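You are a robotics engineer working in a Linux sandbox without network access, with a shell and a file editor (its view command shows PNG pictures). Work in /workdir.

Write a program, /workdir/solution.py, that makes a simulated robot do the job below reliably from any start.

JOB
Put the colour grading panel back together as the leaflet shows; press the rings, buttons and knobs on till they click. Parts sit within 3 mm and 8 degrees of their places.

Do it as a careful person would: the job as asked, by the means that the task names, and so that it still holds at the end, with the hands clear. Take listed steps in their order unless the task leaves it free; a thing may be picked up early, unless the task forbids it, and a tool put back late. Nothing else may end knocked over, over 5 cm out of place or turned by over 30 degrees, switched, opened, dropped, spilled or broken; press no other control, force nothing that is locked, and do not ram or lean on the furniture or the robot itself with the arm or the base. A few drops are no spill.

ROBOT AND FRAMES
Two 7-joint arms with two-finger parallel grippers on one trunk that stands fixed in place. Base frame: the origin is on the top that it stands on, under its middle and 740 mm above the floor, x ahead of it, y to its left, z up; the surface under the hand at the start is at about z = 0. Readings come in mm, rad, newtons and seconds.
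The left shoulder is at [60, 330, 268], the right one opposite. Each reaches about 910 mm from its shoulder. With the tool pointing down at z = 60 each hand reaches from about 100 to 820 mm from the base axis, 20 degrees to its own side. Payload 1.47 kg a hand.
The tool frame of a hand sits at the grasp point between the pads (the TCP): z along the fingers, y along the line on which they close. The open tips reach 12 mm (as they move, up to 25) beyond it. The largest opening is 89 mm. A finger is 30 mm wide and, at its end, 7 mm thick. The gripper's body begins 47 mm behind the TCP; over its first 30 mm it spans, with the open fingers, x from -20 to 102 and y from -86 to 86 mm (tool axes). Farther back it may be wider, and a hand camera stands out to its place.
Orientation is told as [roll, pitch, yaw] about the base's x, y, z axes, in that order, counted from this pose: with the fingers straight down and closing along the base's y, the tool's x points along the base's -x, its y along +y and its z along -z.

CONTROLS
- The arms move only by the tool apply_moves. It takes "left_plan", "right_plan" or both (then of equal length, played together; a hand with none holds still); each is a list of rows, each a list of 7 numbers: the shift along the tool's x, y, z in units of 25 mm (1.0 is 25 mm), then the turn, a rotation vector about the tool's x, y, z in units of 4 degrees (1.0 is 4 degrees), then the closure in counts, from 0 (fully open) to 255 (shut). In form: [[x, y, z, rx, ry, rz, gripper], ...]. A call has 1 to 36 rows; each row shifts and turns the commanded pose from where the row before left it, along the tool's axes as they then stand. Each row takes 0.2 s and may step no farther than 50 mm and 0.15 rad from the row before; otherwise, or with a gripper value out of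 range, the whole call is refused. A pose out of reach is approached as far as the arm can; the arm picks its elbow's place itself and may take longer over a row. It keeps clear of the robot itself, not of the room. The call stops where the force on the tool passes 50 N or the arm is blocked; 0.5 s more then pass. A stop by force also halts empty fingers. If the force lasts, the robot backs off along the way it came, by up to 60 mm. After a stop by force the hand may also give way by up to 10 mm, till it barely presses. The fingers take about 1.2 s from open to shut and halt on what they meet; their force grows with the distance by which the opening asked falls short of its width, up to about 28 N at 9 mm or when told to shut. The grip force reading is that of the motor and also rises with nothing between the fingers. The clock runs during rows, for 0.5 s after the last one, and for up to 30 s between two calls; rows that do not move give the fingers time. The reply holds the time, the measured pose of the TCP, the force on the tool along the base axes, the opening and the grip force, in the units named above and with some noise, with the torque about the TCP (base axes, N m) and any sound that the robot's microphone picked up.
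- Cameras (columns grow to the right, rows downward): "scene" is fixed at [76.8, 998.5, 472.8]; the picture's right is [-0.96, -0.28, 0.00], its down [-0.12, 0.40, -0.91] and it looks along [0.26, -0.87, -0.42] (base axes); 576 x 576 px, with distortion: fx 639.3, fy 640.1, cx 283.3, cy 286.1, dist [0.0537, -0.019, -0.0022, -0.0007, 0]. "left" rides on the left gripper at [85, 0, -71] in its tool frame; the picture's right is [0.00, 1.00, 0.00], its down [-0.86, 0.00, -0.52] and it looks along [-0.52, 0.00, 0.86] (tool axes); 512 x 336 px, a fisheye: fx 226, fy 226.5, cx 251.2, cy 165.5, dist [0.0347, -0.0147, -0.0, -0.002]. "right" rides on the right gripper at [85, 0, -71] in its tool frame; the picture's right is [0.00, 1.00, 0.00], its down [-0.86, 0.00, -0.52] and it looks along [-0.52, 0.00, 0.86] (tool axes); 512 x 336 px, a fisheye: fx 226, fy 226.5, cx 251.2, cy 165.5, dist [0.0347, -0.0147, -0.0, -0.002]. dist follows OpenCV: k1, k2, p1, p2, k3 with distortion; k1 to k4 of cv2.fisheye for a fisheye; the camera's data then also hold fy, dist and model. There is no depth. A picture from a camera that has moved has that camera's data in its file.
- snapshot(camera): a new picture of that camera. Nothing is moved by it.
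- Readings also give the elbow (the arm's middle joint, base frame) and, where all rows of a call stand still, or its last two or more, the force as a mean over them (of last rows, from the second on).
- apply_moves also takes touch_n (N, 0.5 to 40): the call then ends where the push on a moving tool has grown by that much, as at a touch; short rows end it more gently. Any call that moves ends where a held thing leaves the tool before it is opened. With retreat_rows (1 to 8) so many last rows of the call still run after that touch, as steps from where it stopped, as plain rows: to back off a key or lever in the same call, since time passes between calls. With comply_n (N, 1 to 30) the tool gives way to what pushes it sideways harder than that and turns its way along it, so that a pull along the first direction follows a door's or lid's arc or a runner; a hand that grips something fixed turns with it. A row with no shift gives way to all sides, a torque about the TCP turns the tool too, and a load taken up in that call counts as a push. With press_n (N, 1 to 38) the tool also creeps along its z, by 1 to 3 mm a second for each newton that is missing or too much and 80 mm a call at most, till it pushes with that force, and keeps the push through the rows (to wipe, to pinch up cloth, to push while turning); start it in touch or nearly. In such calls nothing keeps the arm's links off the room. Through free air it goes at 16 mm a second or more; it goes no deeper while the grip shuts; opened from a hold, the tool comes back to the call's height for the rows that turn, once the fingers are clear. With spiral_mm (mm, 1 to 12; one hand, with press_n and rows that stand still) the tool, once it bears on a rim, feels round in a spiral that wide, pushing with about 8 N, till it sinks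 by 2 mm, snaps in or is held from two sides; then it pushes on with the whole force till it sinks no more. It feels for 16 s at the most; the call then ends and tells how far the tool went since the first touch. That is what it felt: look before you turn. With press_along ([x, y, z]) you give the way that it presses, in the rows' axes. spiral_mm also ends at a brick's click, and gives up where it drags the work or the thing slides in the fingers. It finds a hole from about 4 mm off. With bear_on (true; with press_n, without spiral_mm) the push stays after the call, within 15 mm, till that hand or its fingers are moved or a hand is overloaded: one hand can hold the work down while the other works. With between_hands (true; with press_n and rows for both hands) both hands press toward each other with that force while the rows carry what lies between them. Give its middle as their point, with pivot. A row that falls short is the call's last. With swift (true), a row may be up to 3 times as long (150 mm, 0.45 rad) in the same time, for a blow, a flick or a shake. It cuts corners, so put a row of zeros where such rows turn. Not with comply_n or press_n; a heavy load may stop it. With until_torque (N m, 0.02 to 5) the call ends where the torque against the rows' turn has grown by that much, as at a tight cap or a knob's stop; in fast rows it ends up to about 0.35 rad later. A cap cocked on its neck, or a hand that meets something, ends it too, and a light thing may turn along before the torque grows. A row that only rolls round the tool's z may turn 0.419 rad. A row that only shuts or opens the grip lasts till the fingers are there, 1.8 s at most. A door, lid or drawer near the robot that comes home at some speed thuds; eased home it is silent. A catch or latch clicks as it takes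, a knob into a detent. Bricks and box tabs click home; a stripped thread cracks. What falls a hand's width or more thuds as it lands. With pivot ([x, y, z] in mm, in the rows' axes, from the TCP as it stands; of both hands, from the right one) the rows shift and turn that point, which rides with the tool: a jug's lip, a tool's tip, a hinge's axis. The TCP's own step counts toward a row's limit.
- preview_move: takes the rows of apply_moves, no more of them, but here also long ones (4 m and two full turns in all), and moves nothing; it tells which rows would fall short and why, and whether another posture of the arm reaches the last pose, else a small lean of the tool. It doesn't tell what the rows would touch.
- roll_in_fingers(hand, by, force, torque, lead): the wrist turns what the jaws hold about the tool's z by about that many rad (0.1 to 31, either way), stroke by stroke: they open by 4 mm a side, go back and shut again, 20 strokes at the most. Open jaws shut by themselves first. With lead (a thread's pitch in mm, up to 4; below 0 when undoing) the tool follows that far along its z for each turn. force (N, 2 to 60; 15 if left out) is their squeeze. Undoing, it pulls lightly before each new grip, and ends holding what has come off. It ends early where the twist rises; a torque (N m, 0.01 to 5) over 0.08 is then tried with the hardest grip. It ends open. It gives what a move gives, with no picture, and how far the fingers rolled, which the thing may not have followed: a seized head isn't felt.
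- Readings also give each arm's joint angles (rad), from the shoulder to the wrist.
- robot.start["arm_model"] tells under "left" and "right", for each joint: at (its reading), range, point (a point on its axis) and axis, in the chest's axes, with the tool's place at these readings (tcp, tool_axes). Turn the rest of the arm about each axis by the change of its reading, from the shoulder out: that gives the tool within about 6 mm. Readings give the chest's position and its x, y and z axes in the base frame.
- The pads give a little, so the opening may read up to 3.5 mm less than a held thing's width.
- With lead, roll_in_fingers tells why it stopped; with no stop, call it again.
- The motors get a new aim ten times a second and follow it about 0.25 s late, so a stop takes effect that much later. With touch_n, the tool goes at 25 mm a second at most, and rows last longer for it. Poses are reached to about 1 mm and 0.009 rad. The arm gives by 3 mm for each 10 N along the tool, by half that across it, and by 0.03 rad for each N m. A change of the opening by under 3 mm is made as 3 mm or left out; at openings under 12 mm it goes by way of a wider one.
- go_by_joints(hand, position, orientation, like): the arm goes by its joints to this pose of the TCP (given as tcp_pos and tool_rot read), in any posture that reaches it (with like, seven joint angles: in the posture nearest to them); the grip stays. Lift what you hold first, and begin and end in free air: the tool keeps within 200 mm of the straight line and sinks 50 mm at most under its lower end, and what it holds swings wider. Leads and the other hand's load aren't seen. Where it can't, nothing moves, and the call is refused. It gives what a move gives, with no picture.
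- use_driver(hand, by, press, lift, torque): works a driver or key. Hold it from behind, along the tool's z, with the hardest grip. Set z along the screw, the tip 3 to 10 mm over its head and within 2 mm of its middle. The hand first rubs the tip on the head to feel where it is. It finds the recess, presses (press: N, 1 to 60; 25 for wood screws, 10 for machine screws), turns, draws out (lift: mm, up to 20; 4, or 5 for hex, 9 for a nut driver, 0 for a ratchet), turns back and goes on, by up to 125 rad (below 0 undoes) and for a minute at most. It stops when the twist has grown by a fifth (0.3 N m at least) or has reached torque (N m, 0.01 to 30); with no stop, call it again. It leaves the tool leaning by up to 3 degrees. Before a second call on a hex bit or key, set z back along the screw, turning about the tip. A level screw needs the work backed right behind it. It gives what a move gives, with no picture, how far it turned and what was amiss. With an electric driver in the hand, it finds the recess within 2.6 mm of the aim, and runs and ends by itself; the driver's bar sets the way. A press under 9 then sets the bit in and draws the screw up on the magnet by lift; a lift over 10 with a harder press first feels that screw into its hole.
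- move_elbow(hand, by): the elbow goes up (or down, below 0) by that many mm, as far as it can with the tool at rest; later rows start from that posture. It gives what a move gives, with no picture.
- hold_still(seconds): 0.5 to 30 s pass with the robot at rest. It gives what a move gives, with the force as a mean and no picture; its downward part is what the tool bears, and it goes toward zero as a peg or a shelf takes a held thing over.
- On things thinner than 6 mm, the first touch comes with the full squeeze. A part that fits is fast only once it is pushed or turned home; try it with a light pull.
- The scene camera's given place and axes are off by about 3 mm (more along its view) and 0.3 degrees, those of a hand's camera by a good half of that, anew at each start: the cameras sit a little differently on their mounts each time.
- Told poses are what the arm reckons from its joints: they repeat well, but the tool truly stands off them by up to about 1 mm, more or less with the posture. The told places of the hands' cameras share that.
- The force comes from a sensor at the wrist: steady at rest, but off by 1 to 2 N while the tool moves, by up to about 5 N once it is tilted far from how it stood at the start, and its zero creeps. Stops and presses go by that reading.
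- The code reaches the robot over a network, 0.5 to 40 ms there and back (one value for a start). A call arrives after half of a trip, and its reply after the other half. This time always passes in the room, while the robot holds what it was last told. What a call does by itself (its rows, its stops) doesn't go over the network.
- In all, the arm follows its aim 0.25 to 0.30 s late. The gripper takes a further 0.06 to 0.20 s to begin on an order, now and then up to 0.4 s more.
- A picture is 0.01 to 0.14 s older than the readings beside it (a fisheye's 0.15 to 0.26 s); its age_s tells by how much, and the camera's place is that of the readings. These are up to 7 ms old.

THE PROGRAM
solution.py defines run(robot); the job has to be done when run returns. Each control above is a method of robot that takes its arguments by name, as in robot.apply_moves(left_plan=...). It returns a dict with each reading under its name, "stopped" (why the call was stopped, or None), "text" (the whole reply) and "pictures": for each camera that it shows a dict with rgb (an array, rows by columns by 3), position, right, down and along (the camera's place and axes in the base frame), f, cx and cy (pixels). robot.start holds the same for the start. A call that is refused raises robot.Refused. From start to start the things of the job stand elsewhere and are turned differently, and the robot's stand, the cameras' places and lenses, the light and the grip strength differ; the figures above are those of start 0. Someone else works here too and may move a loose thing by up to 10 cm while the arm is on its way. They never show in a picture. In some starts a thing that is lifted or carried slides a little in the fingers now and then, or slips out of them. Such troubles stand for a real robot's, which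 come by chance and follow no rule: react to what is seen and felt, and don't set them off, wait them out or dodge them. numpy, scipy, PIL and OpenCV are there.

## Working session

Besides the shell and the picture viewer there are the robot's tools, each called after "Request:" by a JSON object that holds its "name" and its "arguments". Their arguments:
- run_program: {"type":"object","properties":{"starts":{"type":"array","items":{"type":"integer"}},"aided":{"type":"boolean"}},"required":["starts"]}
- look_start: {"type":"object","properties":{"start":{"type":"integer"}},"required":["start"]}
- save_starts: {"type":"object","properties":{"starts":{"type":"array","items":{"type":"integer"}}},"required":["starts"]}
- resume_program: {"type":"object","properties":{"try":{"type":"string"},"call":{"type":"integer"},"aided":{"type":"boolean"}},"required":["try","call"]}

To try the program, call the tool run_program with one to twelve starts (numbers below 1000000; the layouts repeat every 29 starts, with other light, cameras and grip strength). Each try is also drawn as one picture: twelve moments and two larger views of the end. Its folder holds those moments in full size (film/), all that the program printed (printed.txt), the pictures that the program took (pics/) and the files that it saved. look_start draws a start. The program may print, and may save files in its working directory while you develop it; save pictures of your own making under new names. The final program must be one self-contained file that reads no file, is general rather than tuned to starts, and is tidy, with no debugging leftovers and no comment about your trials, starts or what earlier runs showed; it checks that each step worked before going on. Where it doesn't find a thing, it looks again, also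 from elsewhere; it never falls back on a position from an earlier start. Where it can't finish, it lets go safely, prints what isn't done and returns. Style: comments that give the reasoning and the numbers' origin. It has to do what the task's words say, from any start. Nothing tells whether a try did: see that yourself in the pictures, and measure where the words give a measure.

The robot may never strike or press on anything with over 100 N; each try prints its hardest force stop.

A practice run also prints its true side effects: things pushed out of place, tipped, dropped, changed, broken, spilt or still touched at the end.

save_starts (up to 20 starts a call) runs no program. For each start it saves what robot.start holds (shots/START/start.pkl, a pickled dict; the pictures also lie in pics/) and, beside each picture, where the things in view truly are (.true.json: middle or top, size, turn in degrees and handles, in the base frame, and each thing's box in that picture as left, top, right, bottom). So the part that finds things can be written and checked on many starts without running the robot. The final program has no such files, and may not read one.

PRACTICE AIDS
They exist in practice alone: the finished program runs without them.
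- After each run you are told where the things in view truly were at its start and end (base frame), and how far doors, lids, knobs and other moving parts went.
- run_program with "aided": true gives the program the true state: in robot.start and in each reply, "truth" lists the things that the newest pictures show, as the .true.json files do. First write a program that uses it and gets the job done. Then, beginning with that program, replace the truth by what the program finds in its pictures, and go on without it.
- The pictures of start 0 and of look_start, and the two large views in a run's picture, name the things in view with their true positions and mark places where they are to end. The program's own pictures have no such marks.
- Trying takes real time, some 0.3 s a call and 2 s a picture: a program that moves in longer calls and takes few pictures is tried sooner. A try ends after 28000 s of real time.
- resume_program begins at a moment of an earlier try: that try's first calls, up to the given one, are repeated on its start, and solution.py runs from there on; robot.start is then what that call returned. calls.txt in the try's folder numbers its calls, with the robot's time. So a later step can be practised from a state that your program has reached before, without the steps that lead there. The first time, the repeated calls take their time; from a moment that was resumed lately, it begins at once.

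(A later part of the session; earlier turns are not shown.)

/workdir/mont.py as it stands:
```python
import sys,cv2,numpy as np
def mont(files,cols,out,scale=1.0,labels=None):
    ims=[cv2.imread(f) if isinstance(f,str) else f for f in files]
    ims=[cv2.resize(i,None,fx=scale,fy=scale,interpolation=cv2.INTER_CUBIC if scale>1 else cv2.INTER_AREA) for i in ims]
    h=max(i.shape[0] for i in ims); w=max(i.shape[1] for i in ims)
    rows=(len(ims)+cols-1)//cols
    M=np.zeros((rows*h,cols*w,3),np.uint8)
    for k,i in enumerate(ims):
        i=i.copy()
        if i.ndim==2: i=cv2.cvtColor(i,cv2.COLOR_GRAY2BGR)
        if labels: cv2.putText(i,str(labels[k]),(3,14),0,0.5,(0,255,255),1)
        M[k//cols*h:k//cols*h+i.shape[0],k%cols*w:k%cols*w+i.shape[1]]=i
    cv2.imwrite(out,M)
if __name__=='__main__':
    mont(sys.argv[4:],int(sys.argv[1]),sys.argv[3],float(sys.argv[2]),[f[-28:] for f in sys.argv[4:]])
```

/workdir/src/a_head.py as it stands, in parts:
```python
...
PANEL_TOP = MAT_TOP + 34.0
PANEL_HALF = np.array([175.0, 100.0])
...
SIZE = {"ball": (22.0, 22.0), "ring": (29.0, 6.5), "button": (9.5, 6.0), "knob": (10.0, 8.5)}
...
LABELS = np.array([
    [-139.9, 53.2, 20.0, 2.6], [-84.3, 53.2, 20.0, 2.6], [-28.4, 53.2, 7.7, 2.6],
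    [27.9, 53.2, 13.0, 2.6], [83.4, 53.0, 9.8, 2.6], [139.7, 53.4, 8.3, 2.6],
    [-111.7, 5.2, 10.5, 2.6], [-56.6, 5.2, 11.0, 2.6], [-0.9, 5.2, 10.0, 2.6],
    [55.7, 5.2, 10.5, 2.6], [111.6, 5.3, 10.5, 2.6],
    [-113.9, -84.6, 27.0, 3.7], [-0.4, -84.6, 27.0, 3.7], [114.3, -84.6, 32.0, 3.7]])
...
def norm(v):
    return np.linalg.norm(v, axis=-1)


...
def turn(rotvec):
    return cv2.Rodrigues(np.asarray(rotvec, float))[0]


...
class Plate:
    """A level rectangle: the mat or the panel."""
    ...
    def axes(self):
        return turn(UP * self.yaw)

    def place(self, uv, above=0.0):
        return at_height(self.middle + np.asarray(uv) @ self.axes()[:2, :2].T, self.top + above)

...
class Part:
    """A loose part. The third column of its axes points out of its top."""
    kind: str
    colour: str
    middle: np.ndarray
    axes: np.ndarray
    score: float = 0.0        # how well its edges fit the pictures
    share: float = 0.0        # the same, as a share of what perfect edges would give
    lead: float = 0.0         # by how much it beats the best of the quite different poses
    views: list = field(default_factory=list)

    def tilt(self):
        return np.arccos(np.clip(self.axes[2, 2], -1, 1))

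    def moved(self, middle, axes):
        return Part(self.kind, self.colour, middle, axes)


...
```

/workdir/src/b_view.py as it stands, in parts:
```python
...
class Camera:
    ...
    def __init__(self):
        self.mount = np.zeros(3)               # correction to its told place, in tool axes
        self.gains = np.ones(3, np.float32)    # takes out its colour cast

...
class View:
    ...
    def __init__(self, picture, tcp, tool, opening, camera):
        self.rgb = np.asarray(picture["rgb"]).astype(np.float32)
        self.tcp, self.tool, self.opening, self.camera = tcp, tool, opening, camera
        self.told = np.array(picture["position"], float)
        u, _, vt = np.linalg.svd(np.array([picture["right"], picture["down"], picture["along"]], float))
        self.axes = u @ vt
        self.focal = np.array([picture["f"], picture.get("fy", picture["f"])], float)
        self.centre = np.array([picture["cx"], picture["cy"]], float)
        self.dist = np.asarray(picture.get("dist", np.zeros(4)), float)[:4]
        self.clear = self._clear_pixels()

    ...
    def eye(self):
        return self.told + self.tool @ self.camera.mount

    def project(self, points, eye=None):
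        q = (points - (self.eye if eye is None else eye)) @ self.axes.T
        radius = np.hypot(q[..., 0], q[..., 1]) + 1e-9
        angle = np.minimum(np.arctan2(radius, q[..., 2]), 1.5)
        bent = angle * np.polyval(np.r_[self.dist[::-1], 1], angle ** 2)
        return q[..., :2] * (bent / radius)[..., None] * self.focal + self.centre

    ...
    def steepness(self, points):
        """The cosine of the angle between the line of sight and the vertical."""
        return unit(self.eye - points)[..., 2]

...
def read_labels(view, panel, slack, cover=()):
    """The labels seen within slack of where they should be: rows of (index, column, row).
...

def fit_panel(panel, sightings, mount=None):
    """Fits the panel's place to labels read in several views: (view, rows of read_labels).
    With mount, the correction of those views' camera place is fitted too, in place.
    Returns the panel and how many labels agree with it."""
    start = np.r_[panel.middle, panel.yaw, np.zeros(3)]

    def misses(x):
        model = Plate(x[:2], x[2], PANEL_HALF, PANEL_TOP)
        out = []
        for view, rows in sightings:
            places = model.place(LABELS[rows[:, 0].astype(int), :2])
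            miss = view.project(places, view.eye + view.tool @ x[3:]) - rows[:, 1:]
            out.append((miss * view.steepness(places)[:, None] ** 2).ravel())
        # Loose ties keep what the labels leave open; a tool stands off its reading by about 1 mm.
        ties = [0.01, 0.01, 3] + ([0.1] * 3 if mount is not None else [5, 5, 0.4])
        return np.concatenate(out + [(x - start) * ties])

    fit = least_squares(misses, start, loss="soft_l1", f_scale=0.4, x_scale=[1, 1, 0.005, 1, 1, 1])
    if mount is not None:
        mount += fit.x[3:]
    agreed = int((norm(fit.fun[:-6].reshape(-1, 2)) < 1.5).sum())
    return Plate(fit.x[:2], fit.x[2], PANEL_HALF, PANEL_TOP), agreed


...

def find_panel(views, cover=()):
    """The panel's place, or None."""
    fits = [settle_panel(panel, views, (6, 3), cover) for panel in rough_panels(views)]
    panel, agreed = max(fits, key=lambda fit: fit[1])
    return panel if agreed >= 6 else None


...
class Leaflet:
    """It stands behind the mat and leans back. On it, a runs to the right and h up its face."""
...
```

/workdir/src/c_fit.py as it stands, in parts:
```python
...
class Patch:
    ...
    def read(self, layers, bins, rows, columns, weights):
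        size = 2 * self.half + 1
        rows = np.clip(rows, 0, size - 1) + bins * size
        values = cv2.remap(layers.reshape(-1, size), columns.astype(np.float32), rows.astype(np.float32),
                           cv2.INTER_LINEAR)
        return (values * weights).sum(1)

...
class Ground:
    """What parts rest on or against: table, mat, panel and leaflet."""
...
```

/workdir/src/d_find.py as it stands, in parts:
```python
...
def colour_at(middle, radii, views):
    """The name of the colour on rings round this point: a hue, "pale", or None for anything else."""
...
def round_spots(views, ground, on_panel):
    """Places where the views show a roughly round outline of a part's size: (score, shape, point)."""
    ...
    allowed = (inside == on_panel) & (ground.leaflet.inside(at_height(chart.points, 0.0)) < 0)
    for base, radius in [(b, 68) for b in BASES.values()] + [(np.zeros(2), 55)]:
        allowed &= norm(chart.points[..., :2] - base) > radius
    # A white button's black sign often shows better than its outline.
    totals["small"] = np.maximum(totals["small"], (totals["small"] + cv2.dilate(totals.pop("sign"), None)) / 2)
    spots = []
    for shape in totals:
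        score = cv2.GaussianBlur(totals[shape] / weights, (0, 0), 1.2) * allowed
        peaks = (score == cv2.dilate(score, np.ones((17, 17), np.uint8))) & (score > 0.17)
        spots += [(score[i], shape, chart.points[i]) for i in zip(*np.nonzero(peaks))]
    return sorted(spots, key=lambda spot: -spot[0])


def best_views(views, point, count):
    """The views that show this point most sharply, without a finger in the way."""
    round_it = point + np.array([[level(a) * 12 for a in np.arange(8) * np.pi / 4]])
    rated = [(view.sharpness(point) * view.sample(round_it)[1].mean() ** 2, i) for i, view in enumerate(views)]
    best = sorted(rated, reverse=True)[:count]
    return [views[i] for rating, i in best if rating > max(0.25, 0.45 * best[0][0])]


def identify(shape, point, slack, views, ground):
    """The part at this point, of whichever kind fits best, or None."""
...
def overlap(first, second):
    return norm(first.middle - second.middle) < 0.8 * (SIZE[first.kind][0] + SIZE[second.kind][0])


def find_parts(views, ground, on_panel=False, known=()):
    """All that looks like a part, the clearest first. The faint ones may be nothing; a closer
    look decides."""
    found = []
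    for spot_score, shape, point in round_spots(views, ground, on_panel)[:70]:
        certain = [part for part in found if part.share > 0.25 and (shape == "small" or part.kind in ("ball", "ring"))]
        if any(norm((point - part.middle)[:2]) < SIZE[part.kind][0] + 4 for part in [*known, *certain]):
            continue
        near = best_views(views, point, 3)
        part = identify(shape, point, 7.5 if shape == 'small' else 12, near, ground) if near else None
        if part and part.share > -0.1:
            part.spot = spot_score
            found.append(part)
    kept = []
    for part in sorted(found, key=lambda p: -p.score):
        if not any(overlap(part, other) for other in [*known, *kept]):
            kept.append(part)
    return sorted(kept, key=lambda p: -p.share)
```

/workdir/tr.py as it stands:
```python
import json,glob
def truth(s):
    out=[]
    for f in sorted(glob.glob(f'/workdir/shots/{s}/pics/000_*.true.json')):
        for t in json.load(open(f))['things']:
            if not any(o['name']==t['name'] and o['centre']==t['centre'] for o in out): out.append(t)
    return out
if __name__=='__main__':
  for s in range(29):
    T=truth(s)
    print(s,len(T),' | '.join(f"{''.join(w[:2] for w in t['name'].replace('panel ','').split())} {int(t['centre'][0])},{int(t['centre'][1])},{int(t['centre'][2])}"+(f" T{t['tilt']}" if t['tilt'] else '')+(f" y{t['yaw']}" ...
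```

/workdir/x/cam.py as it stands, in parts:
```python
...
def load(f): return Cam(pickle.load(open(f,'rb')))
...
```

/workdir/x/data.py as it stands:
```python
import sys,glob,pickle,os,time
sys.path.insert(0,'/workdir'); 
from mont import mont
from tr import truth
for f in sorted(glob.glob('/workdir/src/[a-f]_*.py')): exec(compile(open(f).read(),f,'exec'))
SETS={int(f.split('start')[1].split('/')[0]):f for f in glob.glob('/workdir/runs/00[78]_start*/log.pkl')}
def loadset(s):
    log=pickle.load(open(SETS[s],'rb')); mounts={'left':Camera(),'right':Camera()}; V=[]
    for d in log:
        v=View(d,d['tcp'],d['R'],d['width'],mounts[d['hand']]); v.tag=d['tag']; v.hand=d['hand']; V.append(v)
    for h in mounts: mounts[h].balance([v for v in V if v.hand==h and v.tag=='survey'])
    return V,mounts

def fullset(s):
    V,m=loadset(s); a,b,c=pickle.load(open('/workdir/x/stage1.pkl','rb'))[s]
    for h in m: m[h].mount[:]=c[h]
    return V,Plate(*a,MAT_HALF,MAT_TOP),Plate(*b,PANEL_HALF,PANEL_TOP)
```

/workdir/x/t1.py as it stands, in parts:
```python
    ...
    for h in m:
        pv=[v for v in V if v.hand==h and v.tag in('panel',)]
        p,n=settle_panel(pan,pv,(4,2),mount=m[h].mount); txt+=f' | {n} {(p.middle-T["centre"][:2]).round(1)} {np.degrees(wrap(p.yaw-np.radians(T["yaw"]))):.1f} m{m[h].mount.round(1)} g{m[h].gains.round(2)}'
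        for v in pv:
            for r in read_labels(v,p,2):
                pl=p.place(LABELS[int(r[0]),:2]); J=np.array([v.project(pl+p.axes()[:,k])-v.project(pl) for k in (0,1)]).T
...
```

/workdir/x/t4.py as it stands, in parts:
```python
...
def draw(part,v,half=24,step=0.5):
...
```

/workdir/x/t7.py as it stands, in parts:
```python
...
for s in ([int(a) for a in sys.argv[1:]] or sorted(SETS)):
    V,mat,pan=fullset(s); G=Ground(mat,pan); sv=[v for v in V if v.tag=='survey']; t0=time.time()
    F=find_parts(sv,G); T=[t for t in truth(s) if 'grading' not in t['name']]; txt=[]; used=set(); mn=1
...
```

View /workdir/v/a.png

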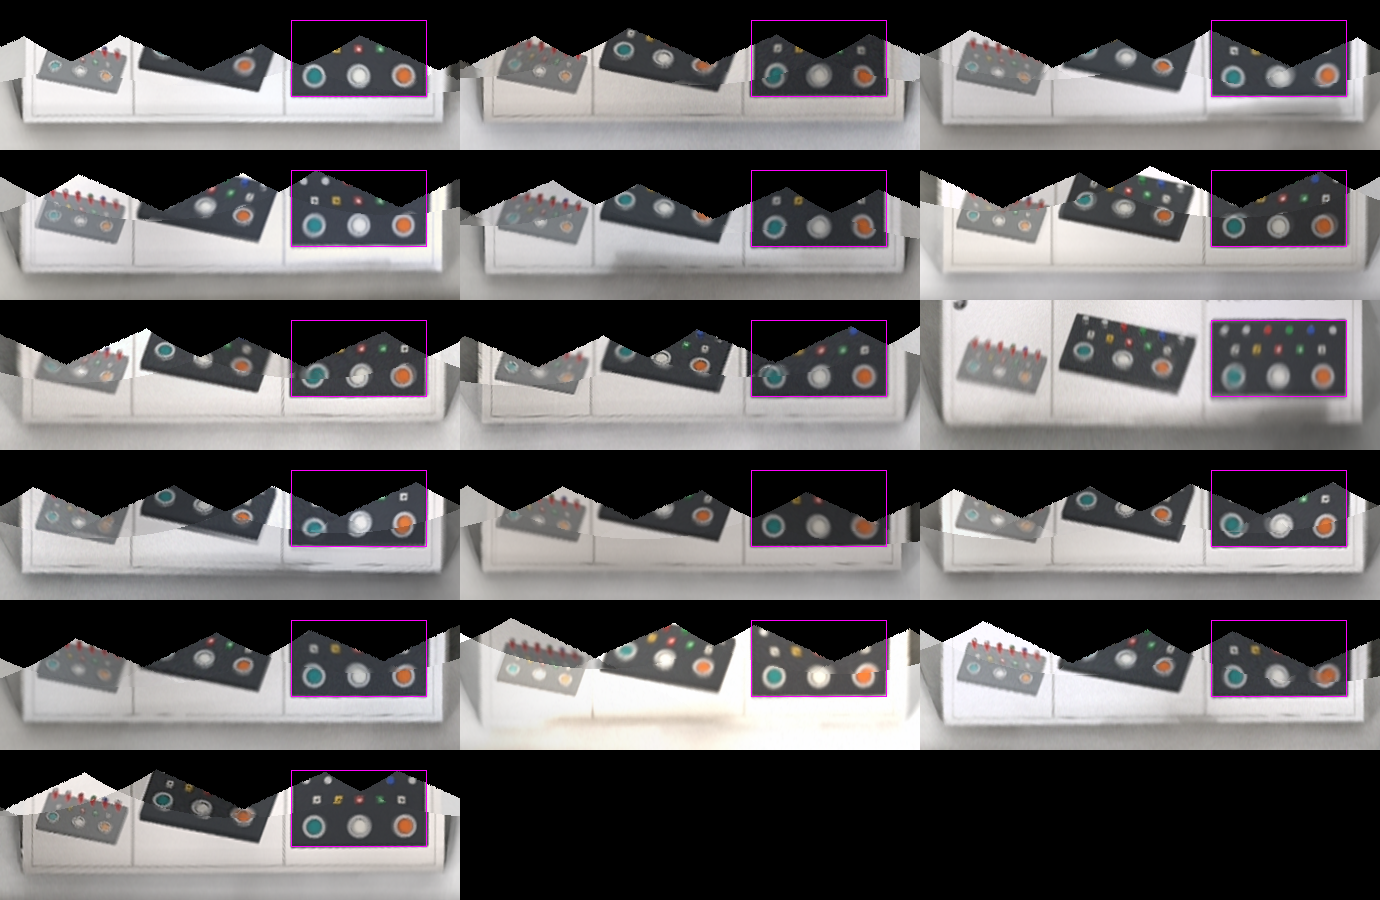

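```bash
cd /workdir && cat >> x/data.py <<'E'
def ground_of(s,mat,pan): return Ground(mat,pan,Leaflet(*pickle.load(open('/workdir/x/leaf.pkl','rb'))[s]))
E
sed -i 's/G=Ground(mat,pan)/G=ground_of(s,mat,pan)/' x/t4.py x/t7.py
cat > x/t6.py <<'E'
__name__='x'; exec(open('/workdir/x/t4.py').read())
ims=[]
for s,c in ((8,(183,-190)),(0,(190,-53))):
    V,mat,pan=fullset(s); G=ground_of(s,mat,pan); sv=[v for v in V if v.tag=='survey']
    for sc,sh,p in round_spots(sv,G,False):
        if norm(p[:2]-c)<45:
            vs=best_views(sv,p,3); q=identify(sh,p,7.5,vs,G)
            print(s,round(sc,2),sh,p.round(),len(vs),colour_at(p,(6,7),vs[:1]),q and (q.kind,q.middle.round(),np.degrees(q.tilt()).round(),round(q.share,2)))
            if q and sh=='small': ims+=[draw(q,v) for v in vs]
mont(ims,6,'v/a.png',2)
E
python3 x/t6.py
```

```text
8 0.41 small [ 177. -154.   16.] 3 pale ('button', array([ 185., -156.,   14.]), np.float64(61.0), np.float64(-0.13))
8 0.38 small [ 179. -210.   16.] 3 pale ('button', array([ 188., -219.,   12.]), np.float64(121.0), np.float64(-0.12))
8 0.29 ball [ 225. -189.   25.] 3 None None
8 0.25 ring [ 225. -174.   25.] 2 None None
8 0.18 ball [ 182. -190.   17.] 3 pale ('ball', array([ 180., -194.,   22.]), np.float64(0.0), np.float64(-0.2))
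0 0.65 small [167. -15.  15.] 3 green ('knob', array([167., -15.,  10.]), np.float64(90.0), np.float64(0.24))
0 0.61 small [221. -52.  25.] 3 pale ('button', array([219., -52.,  16.]), np.float64(0.0), np.float64(0.18))
0 0.54 small [173. -62.  16.] 3 pale ('knob', array([174., -58.,  10.]), np.float64(90.0), np.float64(-0.07))
0 0.29 ball [176. -26.  16.] 3 pale ('ball', array([173., -26.,  22.]), np.float64(0.0), np.float64(-0.15))
0 0.28 ball [176. -45.  16.] 3 pale ('ball', array([179., -44.,  22.]), np.float64(0.0), np.float64(-0.14))
0 0.27 ball [219. -40.  25.] 3 pale None
0 0.26 ball [224. -62.  25.] 2 None None
0 0.26 ring [173. -22.  16.] 3 green ('ring', array([181., -23.,  23.]), np.float64(38.0), np.float64(-0.16))
0 0.24 ring [222. -44.  25.] 3 pale None
0 0.24 ring [222. -58.  25.] 2 pale None
0 0.24 ring [179. -50.  16.] 3 pale ('ring', array([183., -55.,  23.]), np.float64(37.0), np.float64(-0.15))
0 0.2 ball [174. -76.  16.] 3 pale ('ball', array([178., -70.,  22.]), np.float64(0.0), np.float64(-0.19))
```

View /workdir/v/a.png

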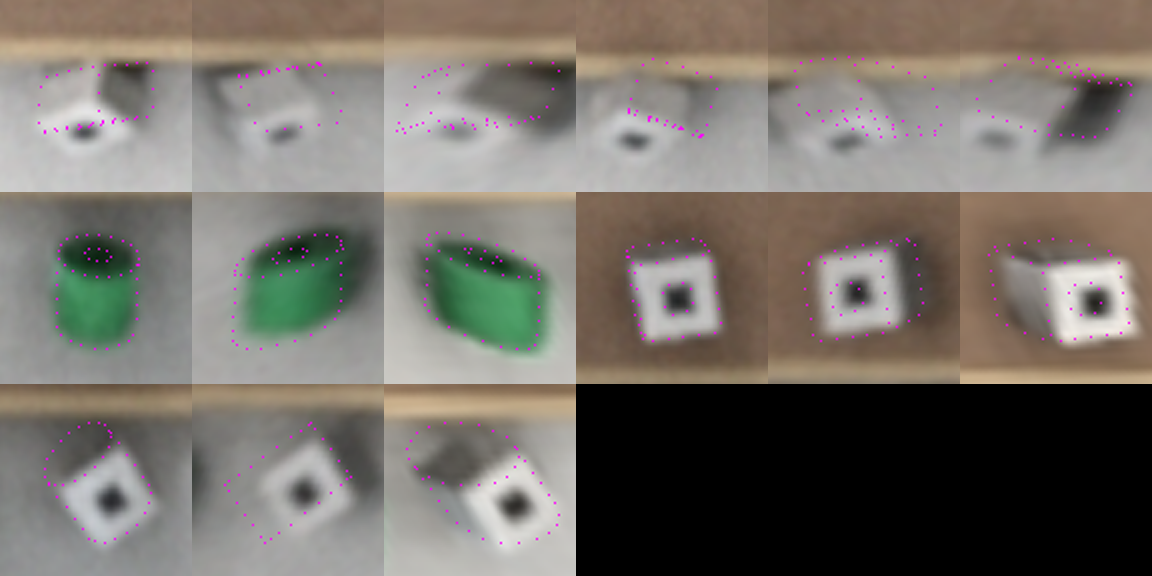

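```bash
cd /workdir && python3 - <<'E'
p='/workdir/src/b_view.py'; s=open(p).read()
s=s.replace('''        self.mount = np.zeros(3)               # correction to its told place, in tool axes
''','''        self.mount = np.zeros(6)               # shift and turn off its told place, in its own axes
''')
s=s.replace("        self.axes = u @ vt\n","        self.told_axes = u @ vt\n")
s=s.replace("return self.told + self.tool @ self.camera.mount","return self.told + self.camera.mount[:3] @ self.told_axes")
s=s.replace('''    def project(self, points, eye=None):
        q = (points - (self.eye if eye is None else eye)) @ self.axes.T
''','''    def project(self, points):
        q = (points - self.eye) @ (self.told_axes.T @ turn(self.camera.mount[3:]))
''')
a=s.index('def fit_panel'); b=s.index('def find_panel')
s=s[:a]+'''def fit_panel(panel, sightings, camera):
    """Fits the panel's place to labels read in several views: (view, rows of read_labels).
    If the views' camera is given, its mount is fitted too. Returns the panel and how many labels
    agree with it."""
    start = np.r_[panel.middle, panel.yaw, 0.0]
    # Loose ties keep what the labels leave open. A tool stands off its reading by about 1 mm, and a
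    # camera off its told place by 2 mm (more along its view) and 0.003 rad; a label by 0.3 pixels.
    spreads = np.array([30, 30, 0.1, 0.7])
    if camera:
        start, spreads = np.r_[start, camera.mount], np.r_[spreads, 2, 2, 3, [0.003] * 3]

    def misses(x):
        model = Plate(x[:2], x[2], PANEL_HALF, PANEL_TOP + x[3])
        if camera:
            camera.mount = x[4:].copy()
        out = []
        for view, rows in sightings:
            places = model.place(LABELS[rows[:, 0].astype(int), :2])
            out.append(((view.project(places) - rows[:, 1:]) * view.steepness(places)[:, None] ** 2).ravel())
        return np.concatenate(out + [0.3 * np.r_[x[:3] - start[:3], x[3:]] / spreads])

    x = least_squares(misses, start, loss="soft_l1", f_scale=0.4, x_scale=spreads.clip(0, 2)).x
    agreed = int((norm(misses(x)[:-len(x)].reshape(-1, 2)) < 1.5).sum())
    return Plate(x[:2], x[2], PANEL_HALF, PANEL_TOP), agreed


def settle_panel(panel, views, slacks, cover=(), camera=None):
    agreed = 0
    for slack in slacks:
        sightings = [(view, read_labels(view, panel, slack, cover)) for view in views]
        if sum(len(rows) for _, rows in sightings) < 2:
            return panel, 0
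        panel, agreed = fit_panel(panel, sightings, camera)
    return panel, agreed


'''+s[b:]
open(p,'w').write(s)
p='/workdir/x/t1.py'; s=open(p).read()
s=s.replace("v.tag in('panel',)","v.tag in('panel','survey')").replace("mount=m[h].mount)","camera=m[h])").replace("m{m[h].mount.round(1)} g{m[h].gains.round(2)}","m{(m[h].mount*[1,1,1,1e3,1e3,1e3]).round(1)}").replace("for v in pv:\n","for v in [v for v in pv if v.tag=='panel']:\n")
open(p,'w').write(s)
p='/workdir/src/d_find.py'; s=open(p).read()
a=s.index('def find_parts')
s=s[:a]+'''def find_parts(views, ground, on_panel=False, known=()):
    """All that looks like a part, the clearest first. From this far a faint one may be nothing,
    or another kind; a closer look decides."""
    found = []
    for roundness, shape, point in round_spots(views, ground, on_panel)[:70]:
        certain = [part for part in found if part.share > 0.15 and (shape == "small" or part.kind in ("ball", "ring"))]
        if any(norm((point - part.middle)[:2]) < SIZE[part.kind][0] + 4 for part in [*known, *certain]):
            continue
        near = best_views(views, point, 3)
        part = identify(shape, point, 7.5 if shape == "small" else 12, near, ground) if near else None
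        if part and roundness + part.share / 2 > 0.27:
            part.promise = roundness + part.share
            found.append(part)
    kept = []
    for part in sorted(found, key=lambda p: -p.promise * SIZE[p.kind][0] ** 0.5):
        if not any(overlap(part, other) for other in [*known, *kept]):
            kept.append(part)
    return sorted(kept, key=lambda p: -p.promise)


'''
s=s.replace("(score > 0.17)","(score > 0.24)")
open(p,'w').write(s)
p='/workdir/src/a_head.py'; s=open(p).read()
s=s.replace("    views: list = field(default_factory=list)\n","    views: list = field(default_factory=list)\n    promise: float = 0.0      # how much it looked like a part in the survey\n")
open(p,'w').write(s)
E
sed -i 's/p\.spot/p.promise/g' x/t7.py; python3 x/t1.py | cut -c1-190; python3 x/t4.py
```

```text
0 [-0.4  0.5]  | 37 [-0.  0.] -0.0 m[-0.1 -0.6  0.4  2.4  0.9 -0. ] | 28 [-1.1  0.3] 0.1 m[-0.1  1.   6.2 -0.5  3.  -0.9] mat [360.9 199.2] -0.05 2.4 0.2
2 [2.2 1.5]  | 26 [-0.8 -0.1] 0.1 m[ 0.2  0.4 -4.   3.8  5.6 -1.5] | 42 [-0.  -0.1] -0.1 m[-0.5  0.4  0.7 -5.4  7.7 -1.3] mat [360.6  -1.3] 0.09 2.4 0.2
3 [4.9 1.4]  | 28 [-0.1  1.1] -0.2 m[ 0.7 -0.4 -2.4 -3.1 -4.1 -2.3] | 29 [1.1 0.1] -0.3 m[ 0.6  2.3  4.4 -2.8  0.9 -0.9] mat [361.2 100.7] 0.09 2.4 0.2
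4 [0.2 1.5]  | 31 [-0.8  0.1] -0.7 m[0.7 0.  1.6 2.9 3.  2.2] | 32 [0.  0.5] -0.6 m[-0.2  0.8  1.  -0.7  3.3 -0.5] mat [360.5 150.1] 0.1 2.4 0.2
5 [-0.1  1.2]  | 31 [-0.   0.1] 0.2 m[-1.5  2.9  1.5  0.4 -0.8  1.2] | 33 [-0.1  1. ] 0.4 m[-0.2 -1.5  1.8  0.5  1.4  3.6] mat [3.612e+02 3.000e-01] 0.06 2.3 0.2
6 [-0.3  0.2]  | 31 [-0.2 -0.2] -0.0 m[-0.3 -0.8 -2.   1.9  3.1 -1.3] | 35 [-0.1  0.7] -0.2 m[ 0.3  0.6  2.6 -2.5 -3.3 -1.4] mat [361.3  99.7] -0.03 2.4 0.2
7 [ 0.1 -1.8]  | 29 [-0.4 -0.5] 0.1 m[-1.6  1.9  4.7  1.5  4.3 -4.3] | 38 [-0.1  0.2] 0.0 m[-1.6  0.6 -1.2  1.7  1.7 -4.1] mat [360.8  49.6] 0.11 2.2 0.2
8 [-1.4  1.9]  | 31 [0.8 0.4] 0.1 m[ 1.1  1.  -3.7 -1.9  4.7 -1.9] | 34 [ 0.4 -0.2] -0.2 m[ 0.5 -2.2  0.7  1.2 -2.   1. ] mat [361.8  99.8] -0.04 2.3 0.2
9 [-0.4  0.5]  | 33 [-0.6 -1.1] -0.5 m[ 1.1 -0.7  1.1  2.9  3.7 -5.7] | 32 [-0.3 -0.1] -0.4 m[-0.9  0.   1.5 -4.1  5.4 -2.6] mat [307.9 148.1] -0.99 2.3 0.3
11 [-0.6  2. ]  | 35 [-1.3 -0. ] -0.2 m[ 0.1  0.6 -1.9 -0.9  5.8 -3.8] | 29 [0.4 0.9] -0.5 m[ 0.  -0.4 -1.3 -3.5  4.5 -0.6] mat [360.3 100. ] 0.18 2.2 0.2
15 [-0.4  0.3]  | 36 [-0.8  0.4] -0.1 m[-1.2  0.   0.3 -0.4  3.7 -0.5] | 29 [0.2 1.6] 0.3 m[ 0.1 -0.7  1.  -0.1 -2.1  3.2] mat [361.7 201. ] 0.21 2.3 0.2
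17 [-2.1  1.1]  | 31 [-0.2 -0.4] 0.0 m[ 1.4 -0.6 -5.  -3.5  1.3  0.4] | 35 [-0.6 -0.3] -0.2 m[-1.   0.2 -1.2  0.5  3.4  1.8] mat [360.7  99.7] -0.03 2.3 0.2
18 [-0.7 -0.3]  | 32 [-0.5  0.4] 0.0 m[-0.1  0.1  1.  -0.4 -0.9  1.3] | 35 [-0.3 -0.1] 0.1 m[-2.3 -1.4 -0.5 -1.4  3.8  1.2] mat [361.   99.8] -0.01 2.3 0.2
19 [ 1.  -0.3]  | 20 [0.8 0.8] 0.3 m[ 1.1  1.1 -1.1 -0.6 -1.1 -0.8] | 41 [0.1 0.1] -0.2 m[-0.2  1.4 -0.5 -0.5  1.  -5.1] mat [361.1 -99.7] -0.0 2.3 0.2
23 [0.4 1.9]  | 26 [0.3 0.2] -0.0 m[-1.9 -0.5 -2.3  1.2  2.6  3. ] | 43 [0.  0.3] -0.0 m[ 1.3  0.6  0.5  1.3  2.1 -1. ] mat [361.5  -0.7] -0.02 2.2 0.2
26 [1.1 1.8]  | 26 [0.3 0.1] -0.1 m[-2.2  1.2 -1.2  0.5  3.4  1.4] | 41 [0.3 0.8] -0.0 m[0.8 2.3 0.7 4.6 1.6 0.3] mat [361.8  -0.6] 0.01 2.5 0.3
0 32 [ 0.04 -0.26] [0.74 0.3 ]
1 47 [-0.01  0.01] [0.47 0.21]
2 64 [0.07 0.02] [0.2  0.11]
3 64 [0.03 0.01] [0.35 0.1 ]
4 50 [0.16 0.07] [0.28 0.17]
5 34 [0.38 0.18] [0.37 0.21]
6 45 [-0.13 -0.13] [0.46 0.21]
7 64 [0.01 0.  ] [0.24 0.13]
8 64 [ 0.04 -0.09] [0.27 0.06]
9 64 [0.1  0.04] [0.28 0.1 ]
10 44 [-0.04  0.04] [0.3  0.19]
11 28 [-0.79  0.12] [0.61 0.37]
12 54 [-0.3   0.05] [0.95 0.22]
13 38 [-0.34  0.  ] [0.93 0.4 ]
0 knob red 90 3 [-0.4 -0.4 -0. ] dtilt 0 yaw 0.0 score 93 share 0.31 lead 1.8 other 27 0.3s 
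2 button white 39 2 [-0.8 -0.6 -0. ] dtilt 1 yaw 0.0 score 4 share 0.01 lead 8.6 other -7 0.3s 
4 knob red 90 3 [-0.1  0.2  0. ] dtilt 0 yaw 0.0 score 141 share 0.44 lead 0.7 other 50 0.3s 
4 knob blue 90 3 [-0.2  0.6  0. ] dtilt 0 yaw 0.0 score 111 share 0.37 lead 0.7  0.2s 
7 knob red 90 2 [-0.8  0.1  0. ] dtilt 0 yaw 0.0 score 115 share 0.44 lead 1.4 other 59 0.2s 
8 button white 34 2 [-0.2 -0.3  0.4] dtilt -1 yaw 0.0 score 27 share 0.09 lead 8.3 other 4 0.2s 
15 button white 90 2 [ 1.8  0.5 -0.5] dtilt 0 yaw 0.0 score 44 share 0.20 lead 0.4 other 11 0.2s 
18 button white 33 2 [ 0.8 -0.2  0.6] dtilt 3 yaw 0.0 score 8 share 0.03 lead 2.5 other -1 0.3s 
23 knob silver 90 3 [-0.3 -0.2  0. ] dtilt 0 yaw 0.0 score 54 share 0.18 lead 1.6 other -21 0.3s 
26 knob silver 90 2 [0.7 0.6 0. ] dtilt 0 yaw 0.0 score 26 share 0.16 lead 0.6 other 2 0.2s 
26 knob silver 90 2 [ 0.6  0.1 -0. ] dtilt 0 yaw 0.0 score 40 share 0.18 lead 0.6 other -5 0.2s 
26 button red 33 2 [-0.1  0.7  0.8] dtilt 8 yaw 0.0 score 118 share 0.38 lead 18.7 other 47 0.2s BAD
20.231264352798462
```

```bash
cd /workdir && python3 x/t7.py
```

```text
0 15 10.1s min 0.19  EXTRA gbu0.22/0.87 wbu-0.05/0.49
2 15 8.2s min 0.00 white button T39 as white button T49 e0.8 sh0.00 sp0.40 EXTRA wbu0.28/0.96 gbu0.21/0.86
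3 15 7.9s min 0.23  EXTRA wbu0.31/0.94 gbu0.22/0.84 skn0.03/0.34
4 15 9.2s min 0.08 white button T0 as white button T0 e0.4 sh0.08 sp0.63 EXTRA gbu0.28/0.96 wbu0.18/0.77
5 15 8.9s min 0.23  EXTRA gbu0.27/1.01 wbu0.29/0.98
6 15 7.5s min 0.01 silver knob T90 as silver knob T90 e5.4 sh0.01 sp0.47 EXTRA wbu0.32/1.01 gbu0.25/0.92
7 15 10.0s min 0.05 silver knob T33 as silver knob T35 e1.2 sh0.05 sp0.53 EXTRA gbu0.23/0.95 wbu0.07/0.62
8 15 9.1s min -0.12 white button T34 as white button T121 e10.3 sh-0.12 sp0.26|red button T180 as red button T0 e1.0 sh0.24 sp0.94 EXTRA gbu0.22/0.91 wbu-0.13/0.27
9 15 9.7s min 0.20  EXTRA gbu0.24/0.94 wbu0.21/0.81
11 15 9.8s min -0.01 silver knob T90 as silver knob T90 e1.2 sh-0.01 sp0.41 EXTRA gbu0.31/1.02 wbu0.26/0.88
15 15 6.7s min 0.08 white button T90 as white button T90 e2.0 sh0.08 sp0.53|yellow button T0 as yellow button T0 e3.6 sh0.21 sp0.83 EXTRA gbu0.16/0.82 wbu0.14/0.70
17 15 7.8s min 0.08 silver knob T90 as silver knob T90 e0.7 sh0.08 sp0.52 EXTRA gbu0.28/0.97 wbu0.02/0.55
18 15 8.9s min -0.02 white button T33 as white button T35 e0.6 sh-0.02 sp0.41 EXTRA gbu0.31/0.99 wbu0.26/0.93
19 15 6.7s min 0.20  EXTRA wbu0.19/0.92 gkn0.17/0.83
23 15 8.2s min 0.06 silver knob T90 as silver knob T90 e0.3 sh0.06 sp0.46|white button T0 as white button T0 e0.5 sh0.10 sp0.71 EXTRA gbu0.22/0.91 wbu0.08/0.66 skn-0.08/0.26 skn-0.08/0.23
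26 15 10.4s min 0.02 silver knob T90 as silver knob T90 e1.1 sh0.02 sp0.51|silver knob T90 as silver knob T90 e1.4 sh0.06 sp0.50 EXTRA gbu0.23/0.89 wbu0.25/0.84 skn-0.04/0.27
```

```bash
cd /workdir && python3 - <<'E'
import pickle,numpy as np
d=pickle.load(open('shots/0/start.pkl','rb'))
for j in d['arm_model']['right']['joints'] if 'joints' in d['arm_model']['right'] else d['arm_model']['right'].items(): print(j)
print([k for k in d])
E
grep -h -i -m3 "short\|in reach" runs/*/printed.txt | cut -c1-400 | sort | uniq -c | sort -rn | head -8; grep -h -i "snap\|touch\|spiral" runs/00[45]*/printed.txt runs/006*/printed.txt | cut -c1-300 | head -24
```

```text
('at', [0.64647, -0.16738, 0.04957, 1.88757, 0.00803, 1.4214, -2.4473])
('range', [[-3.05433, 3.05433], [-2.02458, 2.05949], [-3.05433, 3.05433], [-0.05236, 3.15905], [-3.05433, 3.05433], [-1.65806, 3.10669], [-3.05433, 3.05433]])
('point', [[60.0, -330.0, 0.0], [60.0, -330.0, 0.0], [21.0, -359.4, 288.9], [60.7, -326.2, 297.7], [329.5, -101.6, 323.3], [329.5, -101.6, 323.3], [387.9, -53.0, 226.3]])
('axis', [[0.0, 0.0, 1.0], [-0.6024, 0.7982, 0.0], [-0.133, -0.1004, 0.986], [-0.6407, 0.7677, -0.0083], [0.76, 0.6326, -0.149], [-0.6398, 0.7685, -0.0003], [0.0001, -0.0003, -1.0]])
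('slides', [False, False, False, False, False, False, False])
('tcp', [387.9, -53.1, 76.5])
('tool_axes', [[-1.0, 0.0, -0.0001], [0.0, 1.0, -0.0003], [0.0001, -0.0003, -1.0]])
['stopped', 'text', 'clock', 'left_tcp_pos', 'left_tool_rot', 'left_ft_force', 'left_torque', 'left_grip_width', 'left_grip_force', 'left_joint angles', 'left_elbow', 'right_tcp_pos', 'right_tool_rot', 'right_ft_force', 'right_torque', 'right_grip_width', 'right_grip_force', 'right_joint angles', 'right_elbow', 'chest position', 'chest axes', 'pictures', 'arm_model']
      1 {'stopped': None, 'text': 'right hand would fall short: row 4 (row 4: the arm is stretched; short by 74.0 mm and 0.0 rad; no clear posture reaches the last pose from here)', 'right hand would fall short': 'row 4 (row 4: the arm is stretched; short by 74.0 mm and 0.0 rad; no clear posture reaches the last pose from here)', 'pictures': {}}
      1 {'stopped': None, 'text': 'right hand would fall short: row 3, 4 (row 3: joint 4 at its end (1 is at the shoulder); short by 22.0 mm and 0.0 rad; no clear posture reaches the last pose from here)', 'right hand would fall short': 'row 3, 4 (row 3: joint 4 at its end (1 is at the shoulder); short by 22.0 mm and 0.0 rad; no clear posture reaches the last pose from here)', 'pictures': {}}
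      1 right hand would fall short: row 7, 8 (row 7: joint 4, 7 at its end (1 is at the shoulder); short by 46.0 mm and 0.0 rad; no clear posture reaches the last pose from here)
      1 right hand would fall short: row 6, 7 (row 6: joint 2, 4 at its end (1 is at the shoulder); short by 38.0 mm and 0.0 rad; no clear posture reaches the last pose from here)
      1 every row is in reach
      1 MISS right [ 199. -224.   85.] [ 223.2 -223.5   84.9] None ["right hand out of reach, approached as far as the arm can: row 8 (row 8: the arm would meet the robot's body; short by 25.0 mm and 0.087 rad)"]
      1 MISS right [ 147. -178.   85.] [ 156.3 -162.4   85.3] None ["right hand out of reach, approached as far as the arm can: row 4 (row 4: the arm would meet the robot's body; short by 19.0 mm and 0.0 rad)"]
      1 MISS right [  65. -180.   85.] [ 163.6 -170.9   85.4] None ["right hand out of reach, approached as far as the arm can: row 7 (row 7: the arm would meet the robot's body; short by 29.0 mm and 0.105 rad)"]
apply_moves right t 37.7 [412.1, 116.4, 73.2] [0.002, -0.002, 0.002] F [-6.2, -7.8, 19.1] w 20.0 27.9 ['heard: snap'] 3.9s
apply_moves left t 148.6 [295.1, 200.2, 80.9] [0.003, 0.003, 0.0] F [-6.5, 3.7, 18.3] w 43.2 3.3 ['heard: snap', 'stops so far: 1, the hardest at 50 N'] 2.5s
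{'stopped': None, 'text': "clock: 148.6\nleft_tcp_pos: [295.1, 200.2, 80.9]\nleft_tool_rot: [0.003, 0.003, 0.0]\nleft_ft_force: [-6.5, 3.7, 18.3]\nleft_mean force: [-6.4, 3.34, 18.11]\nleft_torque: [0.14, 0.19, 0.01]\nleft_grip_width: 43.2\nleft_grip_force: 3.3\nleft_joint angles: [1.339, -0.646, -0
apply_moves left t 155.6 [363.3, 255.3, 80.6] [0.0, -0.002, 0.0] F [-4.5, 1.8, 19.4] w 0.0 22.2 ['heard: snap', 'stops so far: 1, the hardest at 50 N'] 5.6s
apply_moves right t 220.4 [361.2, 88.4, 72.5] [-0.007, -0.009, 0.059] F [-0.1, 0.6, 2.5] w 18.9 28.1 ['the right tool went since the first touch: [-3.9, -1.9, -6.7]', 'heard: snap', 'stops so far: 1, the hardest at 50 N', 'stopped in row 2 (right hand): it sank and bears again, or is held from two s
the right tool went since the first touch: [-3.9, -1.9, -6.7]
heard: snap
```

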